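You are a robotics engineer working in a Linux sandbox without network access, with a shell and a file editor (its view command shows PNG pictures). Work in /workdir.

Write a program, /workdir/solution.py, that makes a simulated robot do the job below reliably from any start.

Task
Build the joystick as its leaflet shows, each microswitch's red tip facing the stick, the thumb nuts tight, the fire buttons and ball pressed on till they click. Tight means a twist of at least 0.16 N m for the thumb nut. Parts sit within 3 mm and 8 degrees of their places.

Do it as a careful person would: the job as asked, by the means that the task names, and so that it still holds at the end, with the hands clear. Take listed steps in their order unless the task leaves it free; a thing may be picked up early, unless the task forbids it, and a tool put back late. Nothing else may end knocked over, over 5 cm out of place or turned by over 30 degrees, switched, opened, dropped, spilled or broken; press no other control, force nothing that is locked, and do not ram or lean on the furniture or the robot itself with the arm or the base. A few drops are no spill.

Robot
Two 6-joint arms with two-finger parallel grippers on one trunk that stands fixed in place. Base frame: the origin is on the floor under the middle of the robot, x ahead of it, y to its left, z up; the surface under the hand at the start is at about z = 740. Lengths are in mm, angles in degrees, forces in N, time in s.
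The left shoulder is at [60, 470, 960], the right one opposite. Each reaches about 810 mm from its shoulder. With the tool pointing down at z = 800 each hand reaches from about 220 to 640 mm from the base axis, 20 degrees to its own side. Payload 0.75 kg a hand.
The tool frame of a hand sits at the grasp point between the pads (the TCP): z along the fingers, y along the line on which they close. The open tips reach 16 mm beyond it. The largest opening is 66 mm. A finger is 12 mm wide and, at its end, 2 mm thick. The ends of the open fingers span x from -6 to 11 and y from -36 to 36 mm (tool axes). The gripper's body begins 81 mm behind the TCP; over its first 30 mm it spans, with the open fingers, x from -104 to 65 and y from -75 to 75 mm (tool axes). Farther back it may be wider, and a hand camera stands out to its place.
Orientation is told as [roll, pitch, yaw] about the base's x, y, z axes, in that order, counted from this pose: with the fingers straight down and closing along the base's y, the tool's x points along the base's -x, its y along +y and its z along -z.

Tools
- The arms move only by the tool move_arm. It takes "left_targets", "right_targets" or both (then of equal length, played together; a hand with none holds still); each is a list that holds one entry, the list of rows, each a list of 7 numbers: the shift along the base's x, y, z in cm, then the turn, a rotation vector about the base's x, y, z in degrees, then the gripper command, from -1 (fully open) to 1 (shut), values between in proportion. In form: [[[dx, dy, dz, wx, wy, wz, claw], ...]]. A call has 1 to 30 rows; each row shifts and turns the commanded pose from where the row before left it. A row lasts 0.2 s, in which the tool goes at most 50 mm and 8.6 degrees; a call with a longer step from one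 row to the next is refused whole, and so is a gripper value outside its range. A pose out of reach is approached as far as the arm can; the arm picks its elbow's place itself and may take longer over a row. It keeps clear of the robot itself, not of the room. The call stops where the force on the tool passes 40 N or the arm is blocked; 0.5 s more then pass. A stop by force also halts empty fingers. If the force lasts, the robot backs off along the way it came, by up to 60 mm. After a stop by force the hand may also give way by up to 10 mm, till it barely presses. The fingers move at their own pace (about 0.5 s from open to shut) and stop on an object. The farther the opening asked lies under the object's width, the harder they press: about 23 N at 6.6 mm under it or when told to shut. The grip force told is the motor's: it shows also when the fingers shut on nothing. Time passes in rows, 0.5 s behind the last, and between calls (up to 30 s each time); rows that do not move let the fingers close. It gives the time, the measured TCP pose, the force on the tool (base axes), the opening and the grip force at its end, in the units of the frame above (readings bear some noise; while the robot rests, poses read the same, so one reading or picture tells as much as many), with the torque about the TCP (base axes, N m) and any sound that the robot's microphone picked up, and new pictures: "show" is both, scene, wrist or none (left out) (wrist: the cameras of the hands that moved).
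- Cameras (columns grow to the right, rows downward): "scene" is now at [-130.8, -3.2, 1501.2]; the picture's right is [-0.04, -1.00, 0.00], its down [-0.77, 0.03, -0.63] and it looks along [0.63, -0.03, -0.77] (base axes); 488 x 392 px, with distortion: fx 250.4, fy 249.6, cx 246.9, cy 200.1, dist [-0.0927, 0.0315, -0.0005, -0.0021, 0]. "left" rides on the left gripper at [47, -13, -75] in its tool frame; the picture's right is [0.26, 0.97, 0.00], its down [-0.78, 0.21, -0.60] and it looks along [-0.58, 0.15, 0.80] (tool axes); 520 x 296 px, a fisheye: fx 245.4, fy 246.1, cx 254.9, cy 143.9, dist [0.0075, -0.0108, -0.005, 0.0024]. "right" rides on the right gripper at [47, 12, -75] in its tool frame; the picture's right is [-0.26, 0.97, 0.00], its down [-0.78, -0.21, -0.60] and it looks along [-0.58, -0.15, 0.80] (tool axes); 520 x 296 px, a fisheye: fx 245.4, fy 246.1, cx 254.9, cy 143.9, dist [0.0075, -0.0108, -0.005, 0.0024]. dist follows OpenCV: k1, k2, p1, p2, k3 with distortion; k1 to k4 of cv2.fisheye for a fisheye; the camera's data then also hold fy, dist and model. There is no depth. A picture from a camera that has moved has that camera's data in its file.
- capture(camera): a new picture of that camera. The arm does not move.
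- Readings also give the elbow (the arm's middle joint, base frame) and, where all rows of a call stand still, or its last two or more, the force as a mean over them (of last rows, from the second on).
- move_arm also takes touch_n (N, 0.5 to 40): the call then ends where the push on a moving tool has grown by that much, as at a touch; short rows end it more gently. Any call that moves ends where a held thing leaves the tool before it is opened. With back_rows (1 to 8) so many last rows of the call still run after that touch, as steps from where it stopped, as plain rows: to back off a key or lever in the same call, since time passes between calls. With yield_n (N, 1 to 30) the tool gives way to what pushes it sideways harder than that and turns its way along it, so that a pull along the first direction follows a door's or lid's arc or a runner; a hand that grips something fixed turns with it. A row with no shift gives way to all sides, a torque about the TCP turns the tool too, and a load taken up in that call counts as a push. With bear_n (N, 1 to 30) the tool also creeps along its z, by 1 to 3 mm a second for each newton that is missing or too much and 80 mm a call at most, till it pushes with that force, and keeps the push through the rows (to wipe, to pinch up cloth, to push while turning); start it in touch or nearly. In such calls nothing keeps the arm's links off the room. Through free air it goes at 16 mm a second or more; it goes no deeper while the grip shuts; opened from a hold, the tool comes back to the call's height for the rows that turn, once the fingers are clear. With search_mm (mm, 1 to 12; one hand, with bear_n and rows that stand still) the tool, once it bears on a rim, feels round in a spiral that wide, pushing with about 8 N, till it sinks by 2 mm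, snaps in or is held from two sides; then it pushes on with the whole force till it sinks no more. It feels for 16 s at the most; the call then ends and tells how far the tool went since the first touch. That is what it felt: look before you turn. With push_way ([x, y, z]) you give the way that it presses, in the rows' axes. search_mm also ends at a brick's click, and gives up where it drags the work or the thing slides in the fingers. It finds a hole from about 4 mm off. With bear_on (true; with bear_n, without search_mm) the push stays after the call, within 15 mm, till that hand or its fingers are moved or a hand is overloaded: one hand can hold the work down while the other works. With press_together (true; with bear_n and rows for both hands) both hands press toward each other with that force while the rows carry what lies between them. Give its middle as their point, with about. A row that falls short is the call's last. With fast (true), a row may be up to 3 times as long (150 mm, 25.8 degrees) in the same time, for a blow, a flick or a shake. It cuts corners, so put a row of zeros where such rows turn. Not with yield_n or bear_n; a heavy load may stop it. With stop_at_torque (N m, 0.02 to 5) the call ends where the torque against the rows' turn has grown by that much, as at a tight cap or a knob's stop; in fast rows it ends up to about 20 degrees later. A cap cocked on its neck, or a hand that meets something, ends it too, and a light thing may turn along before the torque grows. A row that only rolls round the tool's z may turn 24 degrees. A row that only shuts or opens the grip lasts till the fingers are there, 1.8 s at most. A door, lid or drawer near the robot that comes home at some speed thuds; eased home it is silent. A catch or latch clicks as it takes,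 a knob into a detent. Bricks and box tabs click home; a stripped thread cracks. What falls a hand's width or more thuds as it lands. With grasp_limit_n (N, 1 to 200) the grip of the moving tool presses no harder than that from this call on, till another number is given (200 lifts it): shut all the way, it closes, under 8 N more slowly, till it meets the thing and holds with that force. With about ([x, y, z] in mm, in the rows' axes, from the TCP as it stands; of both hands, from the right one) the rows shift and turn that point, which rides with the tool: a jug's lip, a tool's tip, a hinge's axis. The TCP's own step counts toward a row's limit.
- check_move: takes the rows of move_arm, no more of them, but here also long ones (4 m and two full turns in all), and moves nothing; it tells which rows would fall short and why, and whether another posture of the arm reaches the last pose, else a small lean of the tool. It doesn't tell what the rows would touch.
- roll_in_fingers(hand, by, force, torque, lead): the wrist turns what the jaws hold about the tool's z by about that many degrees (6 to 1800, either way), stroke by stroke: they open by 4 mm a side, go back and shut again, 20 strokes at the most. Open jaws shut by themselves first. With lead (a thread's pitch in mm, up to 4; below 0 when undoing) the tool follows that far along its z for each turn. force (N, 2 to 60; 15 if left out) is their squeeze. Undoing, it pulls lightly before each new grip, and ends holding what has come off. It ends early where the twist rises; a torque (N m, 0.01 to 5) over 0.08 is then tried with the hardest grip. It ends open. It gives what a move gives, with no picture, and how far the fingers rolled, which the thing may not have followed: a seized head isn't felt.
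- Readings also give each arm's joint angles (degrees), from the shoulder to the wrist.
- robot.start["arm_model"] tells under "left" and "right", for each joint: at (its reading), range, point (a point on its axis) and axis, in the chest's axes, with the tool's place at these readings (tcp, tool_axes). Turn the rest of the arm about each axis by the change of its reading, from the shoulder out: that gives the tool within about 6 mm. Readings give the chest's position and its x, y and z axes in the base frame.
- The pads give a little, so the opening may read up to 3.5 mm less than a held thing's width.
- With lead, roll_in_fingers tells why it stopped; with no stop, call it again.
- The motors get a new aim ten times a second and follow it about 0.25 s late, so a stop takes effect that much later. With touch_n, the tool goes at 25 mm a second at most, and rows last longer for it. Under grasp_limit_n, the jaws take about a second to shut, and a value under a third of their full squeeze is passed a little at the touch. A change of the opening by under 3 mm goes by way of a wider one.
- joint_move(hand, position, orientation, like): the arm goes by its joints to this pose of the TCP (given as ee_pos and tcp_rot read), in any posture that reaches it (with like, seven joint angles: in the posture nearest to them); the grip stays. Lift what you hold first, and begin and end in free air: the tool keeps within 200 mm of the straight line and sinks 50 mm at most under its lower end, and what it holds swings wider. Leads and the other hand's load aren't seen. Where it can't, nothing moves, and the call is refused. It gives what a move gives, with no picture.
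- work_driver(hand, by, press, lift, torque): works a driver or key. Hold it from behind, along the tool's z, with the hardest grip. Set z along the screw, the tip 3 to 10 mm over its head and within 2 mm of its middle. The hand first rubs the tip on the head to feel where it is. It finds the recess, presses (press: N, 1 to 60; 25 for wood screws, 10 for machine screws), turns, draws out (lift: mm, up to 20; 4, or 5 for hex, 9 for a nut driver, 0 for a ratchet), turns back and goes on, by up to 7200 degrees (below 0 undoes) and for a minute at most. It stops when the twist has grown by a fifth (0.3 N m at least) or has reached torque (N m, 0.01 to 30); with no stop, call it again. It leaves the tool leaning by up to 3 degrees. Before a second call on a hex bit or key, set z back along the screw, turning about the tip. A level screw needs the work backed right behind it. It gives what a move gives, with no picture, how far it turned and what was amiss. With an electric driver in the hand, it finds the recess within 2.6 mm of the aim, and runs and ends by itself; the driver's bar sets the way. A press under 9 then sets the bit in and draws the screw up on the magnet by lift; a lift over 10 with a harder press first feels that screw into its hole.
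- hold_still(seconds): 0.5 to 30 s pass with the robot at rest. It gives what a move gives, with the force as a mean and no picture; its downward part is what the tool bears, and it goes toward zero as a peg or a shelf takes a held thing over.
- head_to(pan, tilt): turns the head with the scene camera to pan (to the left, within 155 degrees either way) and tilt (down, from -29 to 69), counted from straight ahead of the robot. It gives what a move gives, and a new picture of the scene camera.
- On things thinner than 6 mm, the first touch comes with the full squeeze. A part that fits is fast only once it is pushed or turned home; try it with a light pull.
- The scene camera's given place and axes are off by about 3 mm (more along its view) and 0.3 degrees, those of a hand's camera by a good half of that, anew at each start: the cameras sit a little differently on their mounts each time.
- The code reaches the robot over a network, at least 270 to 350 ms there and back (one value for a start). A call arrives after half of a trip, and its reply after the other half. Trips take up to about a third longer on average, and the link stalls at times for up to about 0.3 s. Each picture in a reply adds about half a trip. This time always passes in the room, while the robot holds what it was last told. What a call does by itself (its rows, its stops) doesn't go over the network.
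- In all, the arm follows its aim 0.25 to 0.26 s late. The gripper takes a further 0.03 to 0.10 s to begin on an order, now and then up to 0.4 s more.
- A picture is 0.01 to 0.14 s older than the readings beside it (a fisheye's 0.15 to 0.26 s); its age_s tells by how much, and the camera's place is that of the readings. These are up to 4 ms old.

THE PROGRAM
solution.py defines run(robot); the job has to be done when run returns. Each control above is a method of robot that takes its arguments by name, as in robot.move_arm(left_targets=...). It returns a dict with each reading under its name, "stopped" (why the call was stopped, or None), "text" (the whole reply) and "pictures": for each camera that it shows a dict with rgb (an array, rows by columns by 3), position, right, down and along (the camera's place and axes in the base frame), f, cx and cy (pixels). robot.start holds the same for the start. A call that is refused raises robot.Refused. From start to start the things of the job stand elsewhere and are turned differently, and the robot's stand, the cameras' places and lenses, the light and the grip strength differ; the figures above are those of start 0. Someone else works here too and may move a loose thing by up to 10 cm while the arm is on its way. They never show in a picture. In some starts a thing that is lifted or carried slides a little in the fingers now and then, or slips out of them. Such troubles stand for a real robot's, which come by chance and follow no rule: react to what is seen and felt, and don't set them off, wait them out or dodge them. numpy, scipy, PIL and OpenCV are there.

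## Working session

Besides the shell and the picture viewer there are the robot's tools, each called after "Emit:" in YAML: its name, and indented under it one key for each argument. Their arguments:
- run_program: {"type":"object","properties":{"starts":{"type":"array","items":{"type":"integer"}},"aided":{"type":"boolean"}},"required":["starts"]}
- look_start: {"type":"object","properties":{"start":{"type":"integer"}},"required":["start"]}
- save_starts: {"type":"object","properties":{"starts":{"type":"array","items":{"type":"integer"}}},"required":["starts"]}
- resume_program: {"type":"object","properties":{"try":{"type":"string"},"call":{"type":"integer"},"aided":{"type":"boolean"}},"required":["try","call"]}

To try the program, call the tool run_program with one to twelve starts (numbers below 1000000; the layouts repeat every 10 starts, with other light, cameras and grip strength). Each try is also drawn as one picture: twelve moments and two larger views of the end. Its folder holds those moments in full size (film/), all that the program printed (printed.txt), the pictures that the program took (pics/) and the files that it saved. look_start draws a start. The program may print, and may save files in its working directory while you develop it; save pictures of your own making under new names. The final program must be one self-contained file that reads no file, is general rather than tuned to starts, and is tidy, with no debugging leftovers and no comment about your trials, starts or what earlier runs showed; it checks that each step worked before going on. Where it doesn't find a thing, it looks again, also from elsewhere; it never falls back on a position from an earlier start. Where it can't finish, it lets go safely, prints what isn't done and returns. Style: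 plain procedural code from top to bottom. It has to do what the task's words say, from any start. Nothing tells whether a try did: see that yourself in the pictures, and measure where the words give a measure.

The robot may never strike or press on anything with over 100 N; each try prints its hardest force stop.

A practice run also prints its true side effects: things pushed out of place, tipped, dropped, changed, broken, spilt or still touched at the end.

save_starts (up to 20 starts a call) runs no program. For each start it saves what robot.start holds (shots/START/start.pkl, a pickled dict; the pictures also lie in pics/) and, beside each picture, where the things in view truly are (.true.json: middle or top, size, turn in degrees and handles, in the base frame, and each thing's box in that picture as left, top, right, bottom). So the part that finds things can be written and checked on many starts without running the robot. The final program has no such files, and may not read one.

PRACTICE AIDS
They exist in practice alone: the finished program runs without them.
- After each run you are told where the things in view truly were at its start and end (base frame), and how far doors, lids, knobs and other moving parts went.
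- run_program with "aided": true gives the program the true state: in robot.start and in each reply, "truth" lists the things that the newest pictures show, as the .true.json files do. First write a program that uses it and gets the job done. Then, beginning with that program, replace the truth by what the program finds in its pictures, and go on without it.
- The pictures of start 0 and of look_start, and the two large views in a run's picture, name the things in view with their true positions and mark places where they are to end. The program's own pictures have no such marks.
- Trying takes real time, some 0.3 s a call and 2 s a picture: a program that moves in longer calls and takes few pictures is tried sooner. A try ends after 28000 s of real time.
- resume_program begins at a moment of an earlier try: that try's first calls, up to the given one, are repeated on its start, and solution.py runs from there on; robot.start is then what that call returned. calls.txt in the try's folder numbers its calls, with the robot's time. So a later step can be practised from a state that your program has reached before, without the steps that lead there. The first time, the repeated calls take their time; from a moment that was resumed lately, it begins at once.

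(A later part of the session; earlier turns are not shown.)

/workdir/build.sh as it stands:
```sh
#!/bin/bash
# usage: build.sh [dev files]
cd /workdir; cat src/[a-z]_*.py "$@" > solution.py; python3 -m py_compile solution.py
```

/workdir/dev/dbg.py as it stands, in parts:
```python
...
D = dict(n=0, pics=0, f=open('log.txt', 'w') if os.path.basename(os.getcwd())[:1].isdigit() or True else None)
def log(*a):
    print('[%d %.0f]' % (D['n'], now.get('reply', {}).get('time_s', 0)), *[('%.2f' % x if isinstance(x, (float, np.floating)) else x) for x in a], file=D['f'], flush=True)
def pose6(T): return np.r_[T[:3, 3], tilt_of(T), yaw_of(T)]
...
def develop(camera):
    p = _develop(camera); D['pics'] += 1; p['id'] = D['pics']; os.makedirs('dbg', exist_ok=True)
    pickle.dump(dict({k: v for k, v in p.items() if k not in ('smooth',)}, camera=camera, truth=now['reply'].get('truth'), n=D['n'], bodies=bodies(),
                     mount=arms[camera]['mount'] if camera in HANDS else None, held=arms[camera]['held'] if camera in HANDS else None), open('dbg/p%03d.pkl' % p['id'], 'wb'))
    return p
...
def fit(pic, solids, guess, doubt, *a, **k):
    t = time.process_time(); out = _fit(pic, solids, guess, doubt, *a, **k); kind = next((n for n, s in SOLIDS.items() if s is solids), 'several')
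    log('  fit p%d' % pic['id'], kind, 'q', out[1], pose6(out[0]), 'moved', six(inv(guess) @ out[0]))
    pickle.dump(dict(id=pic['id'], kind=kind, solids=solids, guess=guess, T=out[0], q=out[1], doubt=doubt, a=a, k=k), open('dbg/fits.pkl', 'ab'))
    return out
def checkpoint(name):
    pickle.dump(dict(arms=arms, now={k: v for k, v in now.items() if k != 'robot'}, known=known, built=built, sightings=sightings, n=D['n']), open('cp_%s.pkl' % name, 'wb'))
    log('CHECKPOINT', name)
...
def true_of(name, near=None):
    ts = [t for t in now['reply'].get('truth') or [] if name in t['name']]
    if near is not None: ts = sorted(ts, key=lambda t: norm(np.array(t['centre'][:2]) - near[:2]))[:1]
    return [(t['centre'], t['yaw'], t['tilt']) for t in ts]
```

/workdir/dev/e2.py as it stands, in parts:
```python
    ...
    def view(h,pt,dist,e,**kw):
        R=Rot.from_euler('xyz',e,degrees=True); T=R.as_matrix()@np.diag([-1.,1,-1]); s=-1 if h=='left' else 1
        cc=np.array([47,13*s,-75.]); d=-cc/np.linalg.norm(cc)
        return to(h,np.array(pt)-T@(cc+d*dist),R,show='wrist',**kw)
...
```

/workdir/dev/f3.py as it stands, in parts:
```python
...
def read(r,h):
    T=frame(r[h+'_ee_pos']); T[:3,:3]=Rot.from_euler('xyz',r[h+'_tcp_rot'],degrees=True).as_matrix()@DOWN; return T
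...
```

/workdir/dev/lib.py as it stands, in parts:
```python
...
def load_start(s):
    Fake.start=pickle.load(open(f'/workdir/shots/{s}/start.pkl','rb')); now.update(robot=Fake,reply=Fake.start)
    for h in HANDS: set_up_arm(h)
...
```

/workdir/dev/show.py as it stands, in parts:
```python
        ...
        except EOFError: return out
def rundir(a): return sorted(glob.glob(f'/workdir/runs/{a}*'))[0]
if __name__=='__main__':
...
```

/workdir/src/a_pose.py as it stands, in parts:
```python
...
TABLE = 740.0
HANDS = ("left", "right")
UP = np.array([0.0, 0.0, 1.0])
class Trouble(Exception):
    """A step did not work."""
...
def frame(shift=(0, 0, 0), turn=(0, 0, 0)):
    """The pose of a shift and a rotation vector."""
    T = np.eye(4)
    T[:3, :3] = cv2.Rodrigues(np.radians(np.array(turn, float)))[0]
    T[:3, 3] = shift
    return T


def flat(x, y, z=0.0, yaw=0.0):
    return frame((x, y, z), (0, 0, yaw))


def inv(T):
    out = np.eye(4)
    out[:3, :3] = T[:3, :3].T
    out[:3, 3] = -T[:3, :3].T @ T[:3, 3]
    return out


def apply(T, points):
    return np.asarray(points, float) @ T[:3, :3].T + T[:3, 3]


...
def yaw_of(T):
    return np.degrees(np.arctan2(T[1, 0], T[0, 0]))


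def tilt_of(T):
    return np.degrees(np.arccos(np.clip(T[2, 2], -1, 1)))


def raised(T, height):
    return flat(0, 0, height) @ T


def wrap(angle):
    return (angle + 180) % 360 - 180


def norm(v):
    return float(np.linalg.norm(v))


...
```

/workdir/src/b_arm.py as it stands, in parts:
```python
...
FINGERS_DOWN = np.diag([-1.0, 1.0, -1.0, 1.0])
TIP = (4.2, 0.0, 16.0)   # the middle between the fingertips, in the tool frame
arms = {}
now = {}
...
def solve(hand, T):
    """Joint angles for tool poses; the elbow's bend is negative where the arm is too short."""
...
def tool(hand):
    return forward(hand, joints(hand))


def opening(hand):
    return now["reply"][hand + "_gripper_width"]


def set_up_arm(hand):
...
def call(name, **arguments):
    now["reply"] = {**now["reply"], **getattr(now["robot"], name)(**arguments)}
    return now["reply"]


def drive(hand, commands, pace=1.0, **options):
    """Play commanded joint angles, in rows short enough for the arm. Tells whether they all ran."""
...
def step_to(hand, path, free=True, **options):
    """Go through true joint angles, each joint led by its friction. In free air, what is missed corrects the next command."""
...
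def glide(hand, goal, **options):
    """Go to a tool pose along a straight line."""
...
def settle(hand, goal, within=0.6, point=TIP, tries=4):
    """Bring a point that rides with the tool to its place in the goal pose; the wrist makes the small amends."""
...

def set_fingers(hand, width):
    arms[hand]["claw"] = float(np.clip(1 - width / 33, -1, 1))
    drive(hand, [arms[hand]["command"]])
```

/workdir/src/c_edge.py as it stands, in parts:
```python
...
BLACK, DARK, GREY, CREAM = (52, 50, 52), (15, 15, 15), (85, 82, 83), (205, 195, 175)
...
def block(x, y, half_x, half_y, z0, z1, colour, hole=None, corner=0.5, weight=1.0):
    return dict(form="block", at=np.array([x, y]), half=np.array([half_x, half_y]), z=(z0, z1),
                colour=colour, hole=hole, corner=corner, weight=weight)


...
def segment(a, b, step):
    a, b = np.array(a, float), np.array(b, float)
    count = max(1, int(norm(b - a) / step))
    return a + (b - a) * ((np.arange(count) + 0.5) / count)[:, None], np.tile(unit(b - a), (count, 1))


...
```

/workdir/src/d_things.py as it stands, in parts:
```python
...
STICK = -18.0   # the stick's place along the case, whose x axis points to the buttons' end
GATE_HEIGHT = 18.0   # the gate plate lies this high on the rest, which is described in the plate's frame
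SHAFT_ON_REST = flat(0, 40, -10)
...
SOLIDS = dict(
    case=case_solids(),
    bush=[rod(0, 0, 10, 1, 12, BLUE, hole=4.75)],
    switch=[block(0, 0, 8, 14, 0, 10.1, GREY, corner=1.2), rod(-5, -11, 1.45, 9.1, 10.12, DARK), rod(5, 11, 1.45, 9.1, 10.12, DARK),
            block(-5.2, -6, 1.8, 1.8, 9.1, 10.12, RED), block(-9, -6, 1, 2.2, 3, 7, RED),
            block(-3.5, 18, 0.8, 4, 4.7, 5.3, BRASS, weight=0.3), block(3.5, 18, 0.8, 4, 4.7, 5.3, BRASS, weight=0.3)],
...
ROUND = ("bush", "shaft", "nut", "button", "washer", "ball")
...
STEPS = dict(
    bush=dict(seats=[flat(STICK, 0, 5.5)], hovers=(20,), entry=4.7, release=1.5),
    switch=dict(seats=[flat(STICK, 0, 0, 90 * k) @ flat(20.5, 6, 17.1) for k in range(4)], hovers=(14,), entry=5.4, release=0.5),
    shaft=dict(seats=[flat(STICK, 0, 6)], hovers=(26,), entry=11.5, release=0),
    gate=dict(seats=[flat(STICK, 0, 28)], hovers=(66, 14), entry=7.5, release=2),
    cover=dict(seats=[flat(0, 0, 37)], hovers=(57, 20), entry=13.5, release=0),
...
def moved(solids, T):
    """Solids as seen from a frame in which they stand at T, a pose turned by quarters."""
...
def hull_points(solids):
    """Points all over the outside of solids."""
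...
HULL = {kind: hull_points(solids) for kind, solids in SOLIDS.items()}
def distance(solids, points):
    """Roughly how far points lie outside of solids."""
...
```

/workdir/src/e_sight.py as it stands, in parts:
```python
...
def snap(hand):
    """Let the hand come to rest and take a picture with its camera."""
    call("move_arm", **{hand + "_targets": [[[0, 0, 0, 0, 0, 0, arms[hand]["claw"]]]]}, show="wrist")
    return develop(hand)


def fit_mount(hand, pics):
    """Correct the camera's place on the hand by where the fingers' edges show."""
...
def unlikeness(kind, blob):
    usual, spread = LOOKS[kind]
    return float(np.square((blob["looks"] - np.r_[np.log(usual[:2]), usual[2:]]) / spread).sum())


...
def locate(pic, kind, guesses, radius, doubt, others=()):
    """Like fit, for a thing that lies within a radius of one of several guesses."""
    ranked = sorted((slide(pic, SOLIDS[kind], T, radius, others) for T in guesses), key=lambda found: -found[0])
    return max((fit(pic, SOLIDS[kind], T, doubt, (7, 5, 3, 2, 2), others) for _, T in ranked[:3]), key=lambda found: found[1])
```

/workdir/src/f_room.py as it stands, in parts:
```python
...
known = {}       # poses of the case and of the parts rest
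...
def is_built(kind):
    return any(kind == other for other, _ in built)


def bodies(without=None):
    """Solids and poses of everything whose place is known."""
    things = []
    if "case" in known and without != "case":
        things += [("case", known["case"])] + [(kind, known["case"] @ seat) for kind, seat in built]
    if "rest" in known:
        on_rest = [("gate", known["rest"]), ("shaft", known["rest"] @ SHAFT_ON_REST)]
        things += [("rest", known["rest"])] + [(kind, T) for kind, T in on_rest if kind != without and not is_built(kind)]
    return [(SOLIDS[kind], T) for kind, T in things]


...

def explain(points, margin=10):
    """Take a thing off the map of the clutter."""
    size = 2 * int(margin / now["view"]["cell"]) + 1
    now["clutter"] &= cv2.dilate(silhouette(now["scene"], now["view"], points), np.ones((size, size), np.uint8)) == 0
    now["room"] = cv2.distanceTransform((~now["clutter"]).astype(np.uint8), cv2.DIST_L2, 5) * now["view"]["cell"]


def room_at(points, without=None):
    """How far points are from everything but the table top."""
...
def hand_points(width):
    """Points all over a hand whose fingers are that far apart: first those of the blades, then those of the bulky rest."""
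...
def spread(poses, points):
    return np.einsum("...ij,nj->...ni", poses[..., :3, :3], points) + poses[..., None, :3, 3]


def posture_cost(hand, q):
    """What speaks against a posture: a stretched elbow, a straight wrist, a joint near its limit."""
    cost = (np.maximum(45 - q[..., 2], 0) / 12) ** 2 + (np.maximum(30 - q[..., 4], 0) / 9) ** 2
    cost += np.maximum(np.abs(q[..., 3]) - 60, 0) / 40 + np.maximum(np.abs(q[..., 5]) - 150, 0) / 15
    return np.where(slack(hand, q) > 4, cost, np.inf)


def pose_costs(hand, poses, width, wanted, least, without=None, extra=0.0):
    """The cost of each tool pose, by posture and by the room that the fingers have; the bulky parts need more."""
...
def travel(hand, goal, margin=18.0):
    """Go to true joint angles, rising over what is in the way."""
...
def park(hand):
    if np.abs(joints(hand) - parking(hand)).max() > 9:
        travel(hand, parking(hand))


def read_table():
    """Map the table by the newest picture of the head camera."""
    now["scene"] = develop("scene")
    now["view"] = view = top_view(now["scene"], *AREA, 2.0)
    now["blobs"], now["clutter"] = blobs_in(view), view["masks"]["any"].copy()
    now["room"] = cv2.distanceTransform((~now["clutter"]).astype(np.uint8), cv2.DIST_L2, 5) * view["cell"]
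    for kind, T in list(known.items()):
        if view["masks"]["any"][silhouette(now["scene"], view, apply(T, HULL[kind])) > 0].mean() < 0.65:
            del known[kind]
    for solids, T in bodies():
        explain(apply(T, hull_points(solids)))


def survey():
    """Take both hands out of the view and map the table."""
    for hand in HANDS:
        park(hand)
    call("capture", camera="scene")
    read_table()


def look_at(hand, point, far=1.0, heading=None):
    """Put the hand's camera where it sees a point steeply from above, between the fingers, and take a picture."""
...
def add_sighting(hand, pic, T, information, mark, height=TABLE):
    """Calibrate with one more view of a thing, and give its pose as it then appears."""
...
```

View /workdir/tmp/a.png

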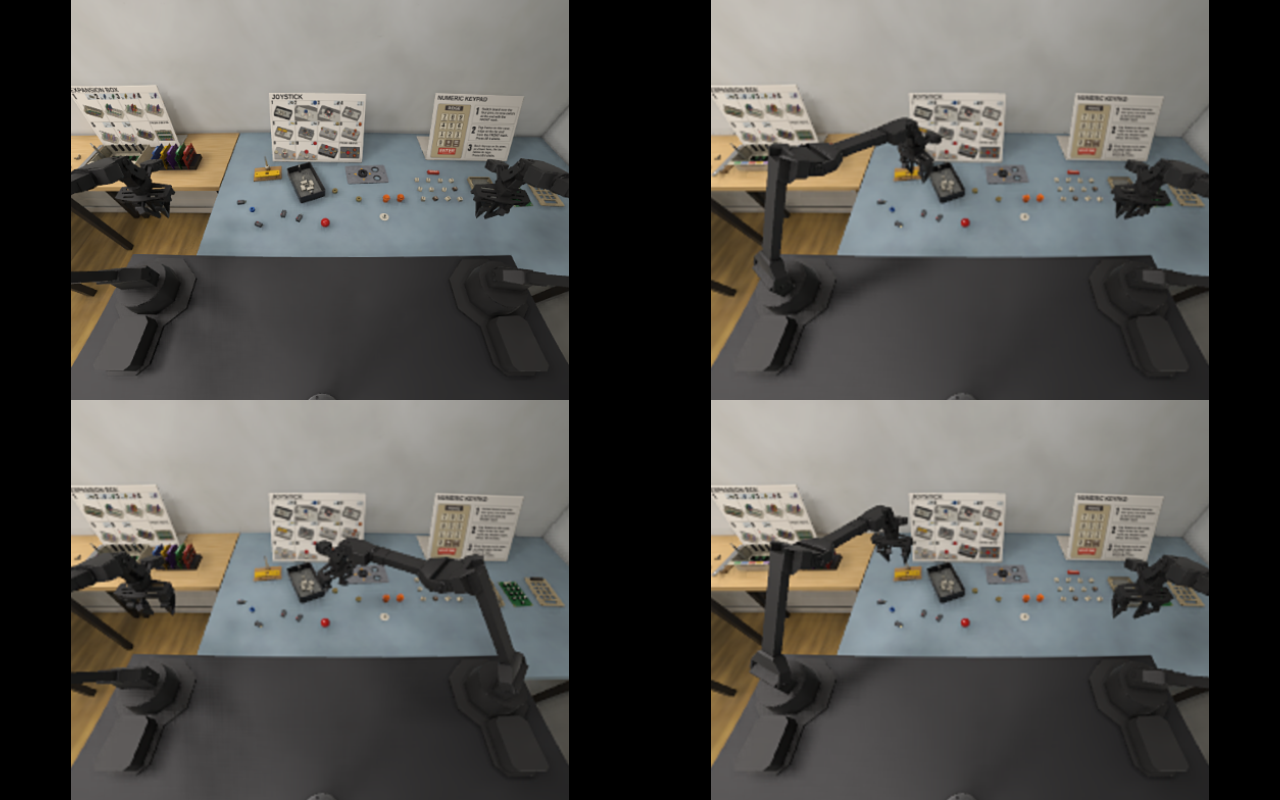

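```bash
cd /workdir; cat > src/g_plan.py <<'E'
# --------------------------------------------------------------------------------- choosing a grip

def hold(width, low, bite, lean, yaws=(0,), places=((0, 0),), rolls=(0,), play=6.0):
    """A way to hold a thing: its width there, the height of the fingertips, how far behind them the grip's middle lies,
    how far the hand may lean while it fits the part (below 0: for carrying only), and the room beside each open finger."""
    return dict(width=width, low=low, bite=bite, lean=lean, yaws=yaws, places=places, rolls=rolls, opening=width + 2 * play)


HOLDS = dict(
    case=[hold(3, 14, 12, -1, (0, 180), ((0, 53.5), (0, -53.5)), (0, -9, 9, -18, 18), play=7)],
    bush=[hold(20, 7, 2.5, 0), hold(20, 3, 4, -1)],
    switch=[hold(16, 2.5, 3.5, 0, (90, 270), ((0, 3),)),
            hold(16, 2, 4, -1, (90, 270, 70, 110, 250, 290), ((0, 1),), (0, -8, 8), play=10),
            hold(35, 2, 4, -1, (0, 180), ((0, 3.5),))],
    shaft=[hold(8.3, 50, 9, 40)],
    gate=[hold(30, -0.5, 3, 32, rolls=(0, -9, 9, -18, 18))],
    cover=[hold(43, 5.5, 4, 40, range(0, 360, 15), ((STICK, 0),))],
    nut=[hold(24, 5.5, 4.5, 0)],
    button=[hold(21.2, 23.5, 3, 24), hold(29, 13, 7, -1)],
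    washer=[hold(17.2, 4, 3.5, 24)],
    ball=[hold(35, 6.5, 8, 16)],
)
TURNS = {kind: np.array([flat(0, 0, 0, yaw) for yaw in range(0, 360, 15 if kind in ROUND else 180 if kind == "gate" else 360)])
         for kind in HOLDS}


def pick_options(hand, kind, T, way):
    """The grips of a way to hold a thing: each as a tool pose in the thing's frame, with the turned pose of the thing
    at which it is taken best, the cost of that, and the hand's lean."""
    grips, extra, leans = [], [], []
    for place, yaw, lean, roll in itertools.product(way["places"], way["yaws"], range(-40, 57, 8), way["rolls"]):
        G = flat(0, 0, 0, yaw) @ frame(turn=(0, -lean, 0)) @ frame(turn=(roll, 0, 0)) @ FINGERS_DOWN
        G[:3, 3] = np.r_[place, 0] - apply(G, np.array(TIP) - (0, 0, way["bite"]))
        tips = apply(G, [(x, y * (way["opening"] / 2 + 2), 16) for x in (-1.1, 9.5) for y in (0, -1, 1)])[:, 2]
        G[2, 3] += max(way["low"] - tips[[0, 3]].min(), TABLE + 1 - T[2, 3] - tips.min())
        grips.append(G)
        leans.append(abs(lean))
        extra.append((lean / 22) ** 2 + (roll / 9) ** 2 + 0.7 * HOLDS[kind].index(way) +
                     (abs(np.cos(np.radians(yaw))) if kind == "cover" else 1.5 * (yaw % 90 > 0)))
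    turned = T @ TURNS[kind]
    costs = pose_costs(hand, turned[:, None] @ grips, way["opening"], 7, 1, kind, np.array(extra))
    return np.array(grips), turned[costs.argmin(0)], costs.min(0), np.array(leans)


def seat_costs(hand, kind, seats, grips, extra=0.0):
    """The costs of fitting a part, by seat, turn and grip."""
    poses = known["case"] @ flat(0, 0, STEPS[kind]["release"]) @ np.array(seats)[:, None, None] @ TURNS[kind][:, None] @ grips
    return pose_costs(hand, poses, HOLDS[kind][0]["width"] + 3, 2.5, -1, kind, extra)


def plan_direct(kind, T, seats):
    """The cheapest way to take a part so that it can go straight to one of the seats."""
    plans, way = [], HOLDS[kind][0]
    for hand in HANDS:
        grips, turned, costs, leans = pick_options(hand, kind, T, way)
        total = seat_costs(hand, kind, seats, grips, np.where(leans <= way["lean"], costs, np.inf)).min((0, 1))
        best = total.argmin()
        plans.append(dict(cost=total[best], hand=hand, kind=kind, way=way, at=turned[best], grip=grips[best]))
    return min(plans, key=lambda plan: plan["cost"])


def upright_cost(hand, places):
    """The cost of the posture with the fingers straight down at places."""
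    poses = np.tile(FINGERS_DOWN, (len(places), 1, 1))
    poses[:, :3, 3] = places
    return posture_cost(hand, solve(hand, poses) * [1, 1, 1, 1, 1, 0])


def free_places(kind, seats=(), reserved=None):
    """Poses at which a thing can be laid down, and how ill they suit a new, upright grip on it for one of the seats."""
    grid = np.mgrid[260:600:15, -300:301:15, TABLE + 4:TABLE + 5].reshape(3, -1).T
    cost = np.min([upright_cost(hand, grid) + (upright_cost(hand, (known["case"] @ seats)[:, :3, 3]).min() if len(seats) else 0)
                   for hand in HANDS], 0)
    room = room_at(grid, kind)
    if reserved is not None:
        room = np.minimum(room, distance(FOOTPRINT, apply(inv(reserved), grid)) - 25)
    size = np.abs(HULL[kind][:, :2]).max(0).min()
    cost = np.where(room > size + 20, np.minimum(cost, 30) + (np.maximum(size + 45 - room, 0) / 12) ** 2, np.inf)
    best = [i for i in np.argsort(cost)[:300] if np.isfinite(cost[i])]
    poses = np.array([flat(*grid[i, :2], TABLE, yaw) for i in best for yaw in range(0, 360, 20)]).reshape(-1, 4, 4)
    outline = HULL[kind][cv2.convexHull(HULL[kind][:, :2].astype(np.float32), returnPoints=False)[:, 0]]
    outline = np.vstack([segment(a, b, 12)[0] for a, b in zip(outline, np.roll(outline, 1, 0))]) * (1, 1, 0) + (0, 0, 4)
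    return poses, np.repeat(cost[best], 18) + np.where(room_at(spread(poses, outline), kind).min(-1, initial=99) > 15, 0, np.inf)


def plan_move(kind, T, places, place_costs):
    """The cheapest way to take a thing and lay it at one of several poses."""
    plans = [dict(cost=np.inf)]
    for hand, way in itertools.product(HANDS, HOLDS[kind] if len(places) else ()):
        grips, turned, costs, _ = pick_options(hand, kind, T, way)
        best = np.argsort(costs)[:16]
        extra = costs[best] + (place_costs + np.linalg.norm(places[:, :2, 3] - T[:2, 3], axis=1) / 300)[:, None]
        total = pose_costs(hand, places[:, None] @ grips[best], way["opening"], 10, 3, kind, extra)
        place, i = np.unravel_index(total.argmin(), total.shape)
        plans.append(dict(cost=total.min(), hand=hand, kind=kind, way=way, at=turned[best[i]], grip=grips[best[i]], to=places[place]))
    return min(plans, key=lambda plan: plan["cost"])


# Places for the case where both hands reach it from straight above, and how much each is disliked.
STATIONS = [(flat(280 + dx, -15 + dy, TABLE, yaw + turn) @ flat(-STICK, 0), (dx / 15) ** 2 + (dy / 15) ** 2 + (turn / 15) ** 2 + 3 * (yaw > 0))
            for dx in (0, -8) for dy in (0, -12, 15) for yaw in (-90, 90) for turn in (0, -12, 12)]
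FOOTPRINT = [block(0, 0, 92, 55, 0, 37, BLACK)]


E
cat > src/h_take.py <<'E'
# ------------------------------------------------------------------------ finding, taking, laying down

LARGE = ("case", "cover", "gate")
GOOD_FIT = dict(case=0.62, cover=0.4, gate=0.5, shaft=0.4, nut=0.45, button=0.5, washer=0.55, bush=0.6, switch=0.62, ball=0.6)


def lying_height(kind):
    return TABLE + GATE_HEIGHT * (kind == "gate" and not now["gate taken"])


def candidates(kind, near=(300, 0)):
    """Guesses at a thing's pose from the head camera's map: the likely ones first, among those the nearest to a place."""
    eye, guesses = now["scene"]["pose"][:3, 3], []
    middle = lying_height(kind) + HULL[kind][:, 2].max() / 2
    for blob in sorted(now["blobs"], key=lambda b: max(unlikeness(kind, b), 5) + norm(b["at"] - near) / 100):
        at = blob["at"] - (blob["at"] - eye[:2]) * (middle - TABLE - 6) / (eye[2] - TABLE)
        taken = [distance(FOOTPRINT, apply(inv(known["case"]), (*at, TABLE + 5))) < 8] if "case" in known and kind != "case" else []
        if unlikeness(kind, blob) < 30 and not any(taken + [norm(at - T[:2, 3]) < 15 for T in guesses]):
            guesses.append(flat(*at, lying_height(kind), blob["yaw"]))
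    return guesses[:6]


def nearest_hand(T):
    return min(HANDS, key=lambda hand: norm(T[:2, 3] - arms[hand]["shoulder"][:2]))


def examine(hand, kind, guess, heading=None, sure=False):
    """Look at a place from close by. Gives the thing's pose if it lies there. Views of the case also calibrate the arm."""
    pic = look_at(hand, guess[:3, 3] + 10 * UP, 1.45 if kind in LARGE else 1.1, heading)
    if kind in LARGE:
        yaws = [turn + flip for turn in ((-4, 0, 4) if sure else range(-10, 11, 4)) for flip in ((0,) if sure or kind == "gate" else (0, 180))]
    else:
        yaws = [0] if kind in ROUND else range(0, 360, 12)
    doubt = (10, 10, 10, 3, 3, 8) if kind == "case" else (8, 8, 0.5, 0.3, 0.3, 8)
    T, quality, information = locate(pic, kind, [guess @ flat(0, 0, 0, yaw) for yaw in yaws], 38, doubt)
    if quality < GOOD_FIT[kind]:
        return None
    if kind == "case":
        T = add_sighting(hand, pic, T, information, now["case moves"])
    if kind == "gate" and not now["gate taken"]:
        stand = SOLIDS["rest"] + moved(SOLIDS["shaft"], SHAFT_ON_REST) * (not is_built("shaft"))
        T = max(T @ TURNS["gate"], key=lambda M: fit(pic, stand, M, (1, 1, 1, 0.5, 0.5, 1), (3, 2), [(SOLIDS["gate"], T)])[1])
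        known["rest"] = T
    return flat(*T[:2, 3], guess[2, 3], yaw_of(T))


def find(kind, near=(300, 0)):
    """The pose of a thing: the patches that look like it are examined in turn."""
    for guess in candidates(kind, near):
        T = examine(nearest_hand(guess), kind, guess)
        if T is not None:
            return T
        park(nearest_hand(guess))
    raise Trouble(f"no {kind} is to be seen")


def study_case(hand, turns):
    """Calibrate an arm by views of the case from several sides."""
    out = known["case"][:2, 3] - arms[hand]["shoulder"][:2]
    seen = 0
    for turn in turns:
        T = examine(hand, "case", known["case"], np.degrees(np.arctan2(out[1], out[0])) + turn, sure=True)
        if T is not None:
            known["case"], seen = T, seen + 1
    park(hand)
    if seen < 2:
        raise Trouble("the case is not where it was")


def check_grip(hand):
    held = arms[hand]["held"]
    if not held["way"]["width"] - (9 if held["way"]["width"] == 35 and held["kind"] == "switch" else 4.5) < opening(hand) < held["way"]["opening"] - 3 or opening(hand) < 0.3:
        raise Trouble(f"the {held['kind']} is not in the fingers")


def take(plan):
    """Check a thing's place from just above it, grip it and lift it."""
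    hand, kind, way, T = plan["hand"], plan["kind"], plan["way"], plan["at"]
    for other in HANDS:
        if other != hand:
            park(other)
    arms[hand]["claw"] = claw_for(way["opening"] + 14)
    travel(hand, solve(hand, raised(T @ plan["grip"], 38 if kind in ("case", "ball") else 28)))
    seen, quality, _ = locate(snap(hand), kind, [T], 12, (4, 4, 0.4, 0.3, 0.3, 4), bodies(kind))
    if quality < 0.7 * GOOD_FIT[kind]:
        raise Trouble(f"the {kind} is not where it was")
    T = flat(*seen[:3, 3], yaw_of(T if kind in ROUND else seen))
    goal = T @ plan["grip"]
    arms[hand]["claw"] = claw_for(way["opening"])
    glide(hand, raised(goal, 26 if kind in ("case", "ball") else 16))
    settle(hand, raised(goal, 26 if kind in ("case", "ball") else 16), 1.5, tries=2)
    glide(hand, raised(goal, 0.5), pace=0.2)
    settle(hand, goal, 1.0, tries=2)
    missed = apply(inv(tool(hand)), apply(goal, TIP)) - TIP
    set_fingers(hand, 0)
    arms[hand]["held"] = dict(kind=kind, way=way, pose=frame(missed * (1, 0, 1)) @ inv(plan["grip"]))
    check_grip(hand)
    now["gate taken"] |= kind == "gate"
    if not glide(hand, raised(tool(hand), 22), pace=0.15):
        raise Trouble(f"the {kind} did not come up")
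    check_grip(hand)


def see_held(hand, pic, radius=0):
    """Correct the pose of the thing in the fingers by a picture."""
    held = arms[hand]["held"]
    kind, guess = held["kind"], tool(hand) @ held["pose"]
    others, pivot = bodies(kind), apply(inv(held["pose"]), TIP)
    T, quality, _ = fit(pic, SOLIDS[kind], guess, (1.5, 1.5, 0.3, 1, 1, 2), (6, 4, 3, 2, 2), others, pivot)
    if quality < 0.8 * GOOD_FIT[kind]:
        raise Trouble(f"the {kind} has slid in the fingers")
    held["pose"] = inv(tool(hand)) @ T


def let_go(hand, width, rise=30):
    set_fingers(hand, width)
    arms[hand]["held"] = None
    glide(hand, raised(tool(hand), rise), pace=0.3)


def lay_down(hand, place):
    """Lay the held thing on the table."""
    held = arms[hand]["held"]
    travel(hand, solve(hand, raised(place, 15) @ inv(held["pose"])))
    check_grip(hand)
    goal = place @ inv(held["pose"])
    goal = raised(goal, max(0, TABLE + 1 - apply(goal, hand_points(held["way"]["opening"])[0])[:, 2].min()))
    glide(hand, raised(goal, -1), pace=0.1, free=False)
    let_go(hand, held["way"]["opening"])


E
python3 - <<'E'
s=open('/workdir/src/b_arm.py').read()
s=s.replace('''def set_fingers(hand, width):
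    arms[hand]["claw"] = float(np.clip(1 - width / 33, -1, 1))
    drive(hand, [arms[hand]["command"]])
''','''def claw_for(width):
    return float(np.clip(1 - width / 33, -1, 1))


def set_fingers(hand, width):
    arms[hand]["claw"] = claw_for(width)
    drive(hand, [arms[hand]["command"]])
''')
open('/workdir/src/b_arm.py','w').write(s)
s=open('/workdir/src/f_room.py').read()
s=s.replace('''    now["room"] = cv2.distanceTransform((~now["clutter"]).astype(np.uint8), cv2.DIST_L2, 5) * now["view"]["cell"]

''','''    map_room()

''').replace('''    now["room"] = cv2.distanceTransform((~now["clutter"]).astype(np.uint8), cv2.DIST_L2, 5) * view["cell"]
''','''    map_room()
''').replace('''def explain(''','''def map_room():
    now["room"] = np.minimum(cv2.distanceTransform((~now["clutter"]).astype(np.uint8), cv2.DIST_L2, 5), 500) * now["view"]["cell"]


def explain(''')
s=s.replace('''if kind != without and not is_built(kind)]''','''if kind != without and not now[kind + " taken"]]''')
open('/workdir/src/f_room.py','w').write(s)
s=open('/workdir/src/h_take.py').read()
s=s.replace('''now["gate taken"] |= kind == "gate"''','''now[kind + " taken"] = True''').replace('''* (not is_built("shaft"))''','''* (not now["shaft taken"])''')
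open('/workdir/src/h_take.py','w').write(s)
E
cat > src/i_setup.py <<'E'
# ------------------------------------------------------------------------------------- getting ready

def wake_up(robot):
    """Learn the arms, and where the cameras truly sit on the hands."""
    now.update({"robot": robot, "reply": robot.start, "case moves": 0, "gate taken": False, "shaft taken": False})
    for hand in HANDS:
        set_up_arm(hand)
        develop(hand)
    read_table()
    for hand in HANDS:
        travel(hand, solve(hand, flat(340, 230 * arms[hand]["side"], 890) @ FINGERS_DOWN))
        wide = snap(hand)
        set_fingers(hand, 26)
        fit_mount(hand, [wide, snap(hand)])
        park(hand)
    call("head_to", pan=0, tilt=52)


def get_bearings():
    """Map the table, and find the case and the parts rest anew if they are not where they were."""
    survey()
    if "case" not in known:
        now["case moves"] += 1
        known["case"] = find("case")
        for hand in sorted(HANDS, key=lambda hand: hand != nearest_hand(known["case"])):
            study_case(hand, (70, -70, 0) if hand != nearest_hand(known["case"]) else (60, -60))
    if "rest" not in known and not now["gate taken"]:
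        find("gate")
    for solids, T in bodies():
        explain(apply(T, hull_points(solids)))


def shift(kind, T, places, place_costs):
    """Carry a thing to the best of several places."""
    plan = plan_move(kind, T, places, place_costs)
    if not np.isfinite(plan["cost"]):
        raise Trouble(f"there is no way to move the {kind}")
    take(plan)
    lay_down(plan["hand"], plan["to"])
    return plan


def bring_case():
    """One move toward having the case where both hands reach it: clear that place, or carry the case. Tells whether it is there."""
    get_bearings()
    stations, costs = (np.array(column) for column in zip(*STATIONS))
    if any(norm(T[:2, 3] - known["case"][:2, 3]) < 10 and abs(wrap(yaw_of(T) - yaw_of(known["case"]))) < 8 for T in stations):
        return True
    cells = np.c_[np.argwhere(now["clutter"]) * now["view"]["cell"] + now["view"]["corner"], np.full(now["clutter"].sum(), TABLE + 5)]
    gaps = np.array([distance(FOOTPRINT, apply(inv(T), cells)) for T in stations])
    blocked = (gaps < 22).sum(1) > 25
    best = (costs + 6 * blocked).argmin()
    if blocked[best]:
        spot = cells[gaps[best] < 22][:, :2]
        blob, kind = min(itertools.product(now["blobs"], ("bush", "switch", "nut", "button", "washer", "ball")),
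                         key=lambda pair: unlikeness(pair[1], pair[0]) + np.linalg.norm(spot - pair[0]["at"], axis=1).min())
        T = find(kind, blob["at"])
        explain(apply(T, HULL[kind]))
        shift(kind, T, *free_places(kind, reserved=stations[best]))
        return False
    plan = shift("case", known["case"], stations[~blocked], costs[~blocked])
    now["case moves"] += 1
    known["case"] = plan["to"]
    for hand in sorted(HANDS, key=lambda hand: hand != plan["hand"]):
        study_case(hand, (-90, 0, 90, 160))
    return False


E
cat >> dev/dbg.py <<'E'
def _wrap(name, before=None, after=None):
    f = globals()[name]
    def g(*a, **k):
        if before: before(*a, **k)
        r = f(*a, **k)
        if after: after(r, *a, **k)
        return r
    globals()[name] = g
def _plan(p): return 'none' if 'hand' not in p else '%s %s cost %.1f tilt %.0f at %s q %s' % (p['hand'], p['kind'], p['cost'], 180-tilt_of(p['grip']), pose6(p['at']), solve(p['hand'], p['at'] @ p['grip']).round()) + (' to %s' % pose6(p['to']) if 'to' in p else '')
_wrap('take', lambda p: log('TAKE', _plan(p)), lambda r, p: log(' taken, width', opening(p['hand']), 'force', now['reply'][p['hand']+'_contact_force']))
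_wrap('add_sighting', None, lambda r, h, *a, **k: log(' offset', h, arms[h]['offset'], pose6(r)))
_wrap('lay_down', lambda h, p: log('LAY', pose6(p)))
_wrap('settle', lambda h, g, *a, **k: D.update(e0=apply(tool(h), TIP)-apply(g, TIP), n0=D['n']), lambda r, h, g, *a, **k: log('  settle', D['e0'], '->', apply(tool(h), TIP)-apply(g, TIP), D['n']-D['n0']))
_wrap('survey', lambda: log('SURVEY'))
E
cat > dev/r2.py <<'E'
def run(robot):
    wake_up(robot)
    if True:
        travel('left', solve('left', flat(360, 90, 960, 90) @ FINGERS_DOWN))
        for yaw in (90, 0):
            travel('left', solve('left', flat(360, 90, 960, yaw) @ FINGERS_DOWN))
            step_to('right', solve('right', flat(360, -170, 990, 90) @ frame(turn=(0, -55, 0)) @ FINGERS_DOWN)); snap('right'); log(tool('left'))
        park('right'); park('left')
    try:
        for i in range(5):
            if bring_case(): break
        log('case', pose6(known['case']), true_of('case')); checkpoint('ready')
    except Exception as e: log(traceback.format_exc())
E
./build.sh dev/dbg.py dev/r2.py; cd dev; python3 - <<'E'
from lib import *
load_start(0)
print(solve('right', flat(360, -170, 990, 90) @ frame(turn=(0, -55, 0)) @ FINGERS_DOWN), solve('left', flat(360, 90, 960, 90) @ FINGERS_DOWN))
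E
```

```text
[  24.45  -76.5   107.13   66.72   54.27 -105.21] [ -51.71  -52.29   60.38   -0.     81.91 -141.71]
```

Emit:
run_program:
  starts: [3,6]
  aided: true

```text
start 3: the program ran to its end; ended at 163 s after 55 calls; force stops 0; side effects: none; picture: runs/012_start3/film.png
truly, at the start (base frame, mm): joystick case middle [364.0, -24.0, 765.0], turned 123.0 degrees; centring bush middle [587.0, 78.0, 746.0], turned 170.0 degrees; microswitch middle [702.0, 300.0, 745.0], turned 24.0 degrees; microswitch middle [377.0, 155.0, 745.0], turned 82.0 degrees; microswitch middle [401.0, 231.0, 745.0], turned -179.0 degrees; microswitch middle [475.0, 304.0, 745.0], turned 56.0 degrees; stick shaft middle [536.0, 191.0, 788.0], turned -65.0 degrees; gate plate middle [500.0, 174.0, 761.0], turned -65.0 degrees; joystick cover middle [653.0, -160.0, 747.0], turned -88.0 degrees; dust washer middle [519.0, 36.0, 745.0], turned 33.0 degrees; thumb nut middle [578.0, -335.0, 747.0], turned 5.0 degrees; fire button middle [447.0, -415.0, 754.0], turned -102.0 degrees; thumb nut middle [666.0, -326.0, 747.0], turned 146.0 degrees; fire button middle [516.0, -48.0, 754.0], turned 130.0 degrees; ball top middle [362.0, -205.0, 756.0], turned -72.0 degrees; parts rest middle [516.0, 181.0, 749.0], turned -65.0 degrees
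truly, at the end (base frame, mm): joystick case middle [364.0, -24.0, 765.0], turned 123.0 degrees; centring bush middle [587.0, 78.0, 746.0], turned 170.0 degrees; microswitch middle [702.0, 300.0, 745.0], turned 24.0 degrees; microswitch middle [377.0, 155.0, 745.0], turned 82.0 degrees; microswitch middle [401.0, 231.0, 745.0], turned -179.0 degrees; microswitch middle [475.0, 304.0, 745.0], turned 56.0 degrees; stick shaft middle [536.0, 191.0, 788.0], turned -65.0 degrees; gate plate middle [500.0, 174.0, 761.0], turned -65.0 degrees; joystick cover middle [653.0, -160.0, 747.0], turned -88.0 degrees; dust washer middle [519.0, 36.0, 745.0], turned 33.0 degrees; thumb nut middle [578.0, -335.0, 747.0], turned 5.0 degrees; fire button middle [447.0, -415.0, 754.0], turned -102.0 degrees; thumb nut middle [666.0, -326.0, 747.0], turned 146.0 degrees; fire button middle [516.0, -48.0, 754.0], turned 130.0 degrees; ball top middle [362.0, -205.0, 756.0], turned -72.0 degrees; parts rest middle [516.0, 181.0, 749.0], turned -65.0 degrees

start 6: the program ran to its end; ended at 333 s after 123 calls; force stops 0; side effects: none; picture: runs/012_start6/film.png
truly, at the start (base frame, mm): joystick case middle [608.0, -92.0, 765.0], turned 28.0 degrees; centring bush middle [438.0, -89.0, 746.0], turned 87.0 degrees; microswitch middle [561.0, 100.0, 745.0], turned -73.0 degrees; microswitch middle [428.0, 270.0, 745.0], turned -77.0 degrees; microswitch middle [512.0, 156.0, 745.0], turned -124.0 degrees; microswitch middle [367.0, -30.0, 745.0], turned 55.0 degrees; stick shaft middle [667.0, 123.0, 788.0], turned -93.0 degrees; gate plate middle [627.0, 125.0, 761.0], turned -93.0 degrees; joystick cover middle [620.0, -360.0, 747.0], turned 106.0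 degrees; dust washer middle [406.0, -277.0, 745.0], turned -160.0 degrees; thumb nut middle [499.0, -315.0, 747.0], turned -80.0 degrees; fire button middle [404.0, -147.0, 754.0], turned 120.0 degrees; thumb nut middle [314.0, -347.0, 747.0], turned -160.0 degrees; fire button middle [495.0, -446.0, 754.0], turned 13.0 degrees; ball top middle [454.0, 34.0, 756.0], turned 158.0 degrees; parts rest middle [645.0, 124.0, 749.0], turned -93.0 degrees
truly, at the end (base frame, mm): joystick case middle [608.0, -92.0, 765.0], turned 28.0 degrees; centring bush middle [438.0, -89.0, 746.0], turned 87.0 degrees; microswitch middle [452.0, 119.0, 745.0], turned 0.0 degrees; microswitch middle [428.0, 270.0, 745.0], turned -77.0 degrees; microswitch middle [510.0, 167.0, 745.0], turned -1.0 degrees; microswitch middle [399.0, -34.0, 745.0], turned 79.0 degrees; stick shaft middle [667.0, 123.0, 788.0], turned -93.0 degrees; gate plate middle [627.0, 125.0, 761.0], turned -93.0 degrees; joystick cover middle [620.0, -360.0, 747.0], turned 106.0 degrees; dust washer middle [406.0, -277.0, 745.0], turned -160.0 degrees; fire button middle [404.0, -147.0, 754.0], turned 120.0 degrees; thumb nut middle [314.0, -347.0, 747.0], turned -160.0 degrees; fire button middle [495.0, -446.0, 754.0], turned 13.0 degrees; ball top middle [454.0, 34.0, 756.0], turned 158.0 degrees; parts rest middle [645.0, 124.0, 749.0], turned -93.0 degrees; eight keycap middle [480.0, -518.0, 746.0], turned -105.0 degrees
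```

```bash
cd /workdir; cat > dev/lg.sh <<'E'
#!/bin/bash
# lg.sh RUNPREFIX [from-call] [to-call]: log with only the best fit of each picture and kind
python3 - "$@" <<'P'
import sys,glob,re
d=sorted(glob.glob('/workdir/runs/'+sys.argv[1]+'*'))[0]; a=int(sys.argv[2]) if len(sys.argv)>2 else 0; b=int(sys.argv[3]) if len(sys.argv)>3 else 1e9
out=[]; n=0
for l in open(d+'/log.txt'):
    m=re.match(r'\[(\d+) ',l)
    if m: n=int(m.group(1))
    if not a<=n<=b: continue
    l=re.sub(r' +',' ',l.rstrip()).replace('[ ','[').replace(' ]',']').replace('-0. ','0 ').replace('. ',' ').replace('.]',']'); f=re.search(r'fit (p\d+ \w+) q ([\d.]+)',l)
    if f and out and f.group(1)+' ' in out[-1]:
        if float(f.group(2))>float(re.search(r' q ([\d.]+)',out[-1]).group(1)): out[-1]=l
    else: out.append(l)
print('\n'.join(x[:230] for x in out))
P
E
chmod +x dev/lg.sh; dev/lg.sh 012_start3; echo; dev/lg.sh 012_start6 0 75; cd dev; python3 show.py 012_start3 8 9 -s 2 -c 2 -raw
```

```text
[11 20] CALL head_to {'pan': 0, 'tilt': 52} stopped: None |
[15 32] [[0 -1 0 361.3]
 [-1 0 0 90.1]
 [0 0 -1 961]
 [0 0 0 1]]
[18 38] [[-1 0 -0.1 358.1]
 [0 1 0 91.5]
 [0.1 0 -1 954]
 [0 0 0 1]]
[20 47] SURVEY
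[23 54] fit p11 case q 0.84 [364.5 -16.5 742.8 1.7 124.2] moved [0.1 1.7 2.8 -1.7 0 2.5]
[23 54] offset right [0 -0.1 0.5 0.7 1.2 -0.1] [355.6 -22.6 740 0 124.1]
[25 61] fit p12 case q 0.88 [356 -22.2 740.1 0.2 124] moved [-0.3 0.4 0.1 -0.2 0.1 -0.1]
[25 61] offset right [0 0.1 0.2 0.8 1.3 -0.3] [355.8 -21.6 740.1 0.1 124.2]
[27 68] fit p13 case q 0.78 [355.3 -21.3 740.1 0.2 124.1] moved [0.5 0.2 0.1 0.1 -0.1 -0]
[27 68] offset right [0 -0.1 0.5 0.7 1.2 -0.3] [355.1 -22.1 740.1 0.1 124.1]
[30 81] fit p14 case q 0.69 [368.1 -12.7 743 2.8 127.6] moved [0 -0.7 3 -2.6 -1 -0.6]
[30 81] offset left [0.2 0 0.2 -2.4 -1.3 4.7] [361.9 -28 740 0.2 123.4]
[32 88] fit p15 case q 0.69 [361.4 -29.2 740.1 1.1 123.4] moved [-0.6 0 0.1 1.1 -0.1 -0.1]
[32 88] offset left [0.2 0.2 -0.2 -2.1 -1.3 4.9] [363.2 -29.2 739.4 0.7 123.1]
[34 94] fit p16 case q 0.76 [363.7 -29 739.8 0.1 123.1] moved [0.8 0.6 -0.2 0.1 0.1 -0.1]
[34 94] offset left [0.2 0.2 -0.1 -2.1 -1.3 4.8] [363.5 -28.7 739.9 0.1 123.1]
[37 105] fit p17 gate q 0.81 [501.6 168.4 757.6 0.2 114.7] moved [0.7 -0.2 -0.4 0 -0.2 0.1]
[37 105] fit p17 several q 0.77 [500.4 167.6 756.7 1.4 -65.4] moved [0.2 -1.4 -0.9 -1.3 -0.4 -0]
[39 110] fit p18 ball q 0.54 [358.5 -209.6 738.9 0 0.3] moved [0.7 1 -1.1 0 0 0.3]
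[42 120] fit p19 ball q 0.21 [641.3 -553.7 740 0 86.6] moved [-1.9 -3.5 0 0 0 0]
[45 132] fit p20 ball q 0.33 [519 -55.3 739.9 0 -180] moved [-0.1 0.3 -0.1 0 0 0]
[48 143] fit p21 ball q 0.28 [651.2 -147.4 740.1 0 180] moved [1.4 -0.9 0.1 0 0 -0]
[51 152] fit p22 ball q 0.53 [438.5 -422.7 739.9 0 135] moved [-0.6 0.8 -0.1 0 0 0]
[54 160] fit p23 ball q 0.23 [569.4 -349.3 740 0 135] moved [-2.2 0.4 0 0 0 0]
[55 163] Traceback (most recent call last):
 File "solution.py", line 1249, in run
 if bring_case(): break
 ~~~~~~~~~~^^
 File "solution.py", line 1175, in bring_case
 T = find(kind, blob["at"])
 File "solution.py", line 1041, in find
 raise Trouble(f"no {kind} is to be seen")
<run_path>.Trouble: no ball is to be seen


[11 21] CALL head_to {'pan': 0, 'tilt': 52} stopped: None |
[15 32] [[0 -1 0 362.2]
 [-1 0 0 91.3]
 [0 0 -1 962.5]
 [0 0 0 1]]
[18 38] [[-1 0 0 359.6]
 [0 1 0 88.8]
 [0 0 -1 959.6]
 [0 0 0 1]]
[20 47] SURVEY
[23 54] fit p11 case q 0.83 [608.8 -101.9 739.7 2.6 29.7] moved [-0.9 0.5 -0.3 -1.1 2.4 0.5]
[23 54] offset right [0 0.7 -0.6 0 -2.4 0.8] [618.3 -89.9 740.1 0.1 29.3]
[25 64] fit p12 case q 0.85 [614.2 -90 738.9 0.2 29.4] moved [0.5 1.9 -1.1 -0.1 -0.1 0.1]
[25 64] offset right [0 0.7 -0.9 -0.1 -2 1.8] [615.9 -90.8 740 0.1 28.4]
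[27 70] fit p13 case q 0.84 [614.9 -89.7 739.5 0.8 28.6] moved [0.3 1 -0.5 0.6 0.6 0.2]
[27 70] offset right [0 0.2 0 -0.3 -2.6 2] [615.3 -91.5 740.5 0.6 28.5]
[30 83] fit p14 case q 0.81 [610.1 -94.1 744.1 1.7 25.9] moved [-1.5 1.5 4.1 0.1 -1.7 -2.6]
[30 83] offset left [0.4 0.2 0 0.2 0.3 -3.3] [612.3 -86.5 740 0 29]
[32 91] fit p15 case q 0.85 [612.7 -85.7 738.9 0.9 29.3] moved [0.5 -0.8 -1.1 0.9 -0.2 0.3]
[32 91] offset left [0.6 0.8 -1.2 -0.5 0.3 -2.4] [614.5 -88.4 740 0.3 28.8]
[34 96] fit p16 case q 0.86 [614.8 -88.7 740.2 0.4 28.8] moved [0 -0.9 0.2 0.4 -0.1 0]
[34 96] offset left [0.6 0.8 -1 -0.6 0 -2.3] [614.9 -89.2 740.2 0.3 28.8]
[37 107] fit p17 gate q 0.79 [633.8 126.2 758.1 0.1 87.9] moved [0.7 -1.9 0.1 0 -0.1 -0.1]
[37 107] fit p17 several q 0.90 [632.3 125.9 757.7 0.6 -92.3] moved [0.4 -1.4 -0.4 -0.2 -0.6 -0.2]
[39 114] fit p18 switch q 0.69 [376.9 -27.1 740.2 0 55.8] moved [-0.8 0.1 0.2 0 0 4.8]
[39 114] TAKE right switch cost 0.3 tilt 0 at [376.9 -27.1 740 0 55.8] q [55 -26 52 0 64 -91] to [410 -30 740 0 80]
[43 130] fit p19 switch q 0.90 [376.9 -27.7 740.1 0.1 56] moved [0 0 0.1 0.1 0 0.1]
[44 132] settle [-0.7 1.2 -0.2] -> [-0.7 1.2 -0.2] 0
[46 136] settle [-0.6 -1.1 1.1] -> [-0.2 -0.8 -0.1] 1
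[48 140] taken, width 14.80 force [-0.5, -0.8, -6.4]
[48 140] LAY [410 -30 740 0 80]
[52 149] SURVEY
[56 162] fit p21 switch q 0.80 [410.9 -27.6 740 0.1 80.8] moved [-0.1 -0.1 0 0.1 0 -3.2]
[56 162] TAKE right switch cost 0.2 tilt 0 at [410.9 -27.6 740 0 80.8] q [52 -22 44 0 67 -119] to [410 -30 740 0 80]
[59 175] fit p22 switch q 0.90 [410.9 -28.1 740.1 0.1 81.1] moved [0.2 -0.3 0.1 0.1 0 0.3]
[62 179] settle [2.1 3.2 4] -> [1.8 0.4 0.9] 2
[65 184] settle [-3.3 -1.4 0.2] -> [0.6 0.8 1.6] 2
[67 188] taken, width 14.80 force [10.7, 12.8, -6.4]
[67 188] LAY [410 -30 740 0 80]
[71 196] SURVEY
[75 208] fit p24 switch q 0.85 [512.2 157.7 739.8 0 -123.1] moved [0.4 0.3 -0.2 0 0 -0.5]
[75 208] TAKE left switch cost 0.0 tilt 0 at [512.2 157.7 740 0 -123.1] q [-35 -23 46 0 66 -1] to [515 165 740 0 0]
```

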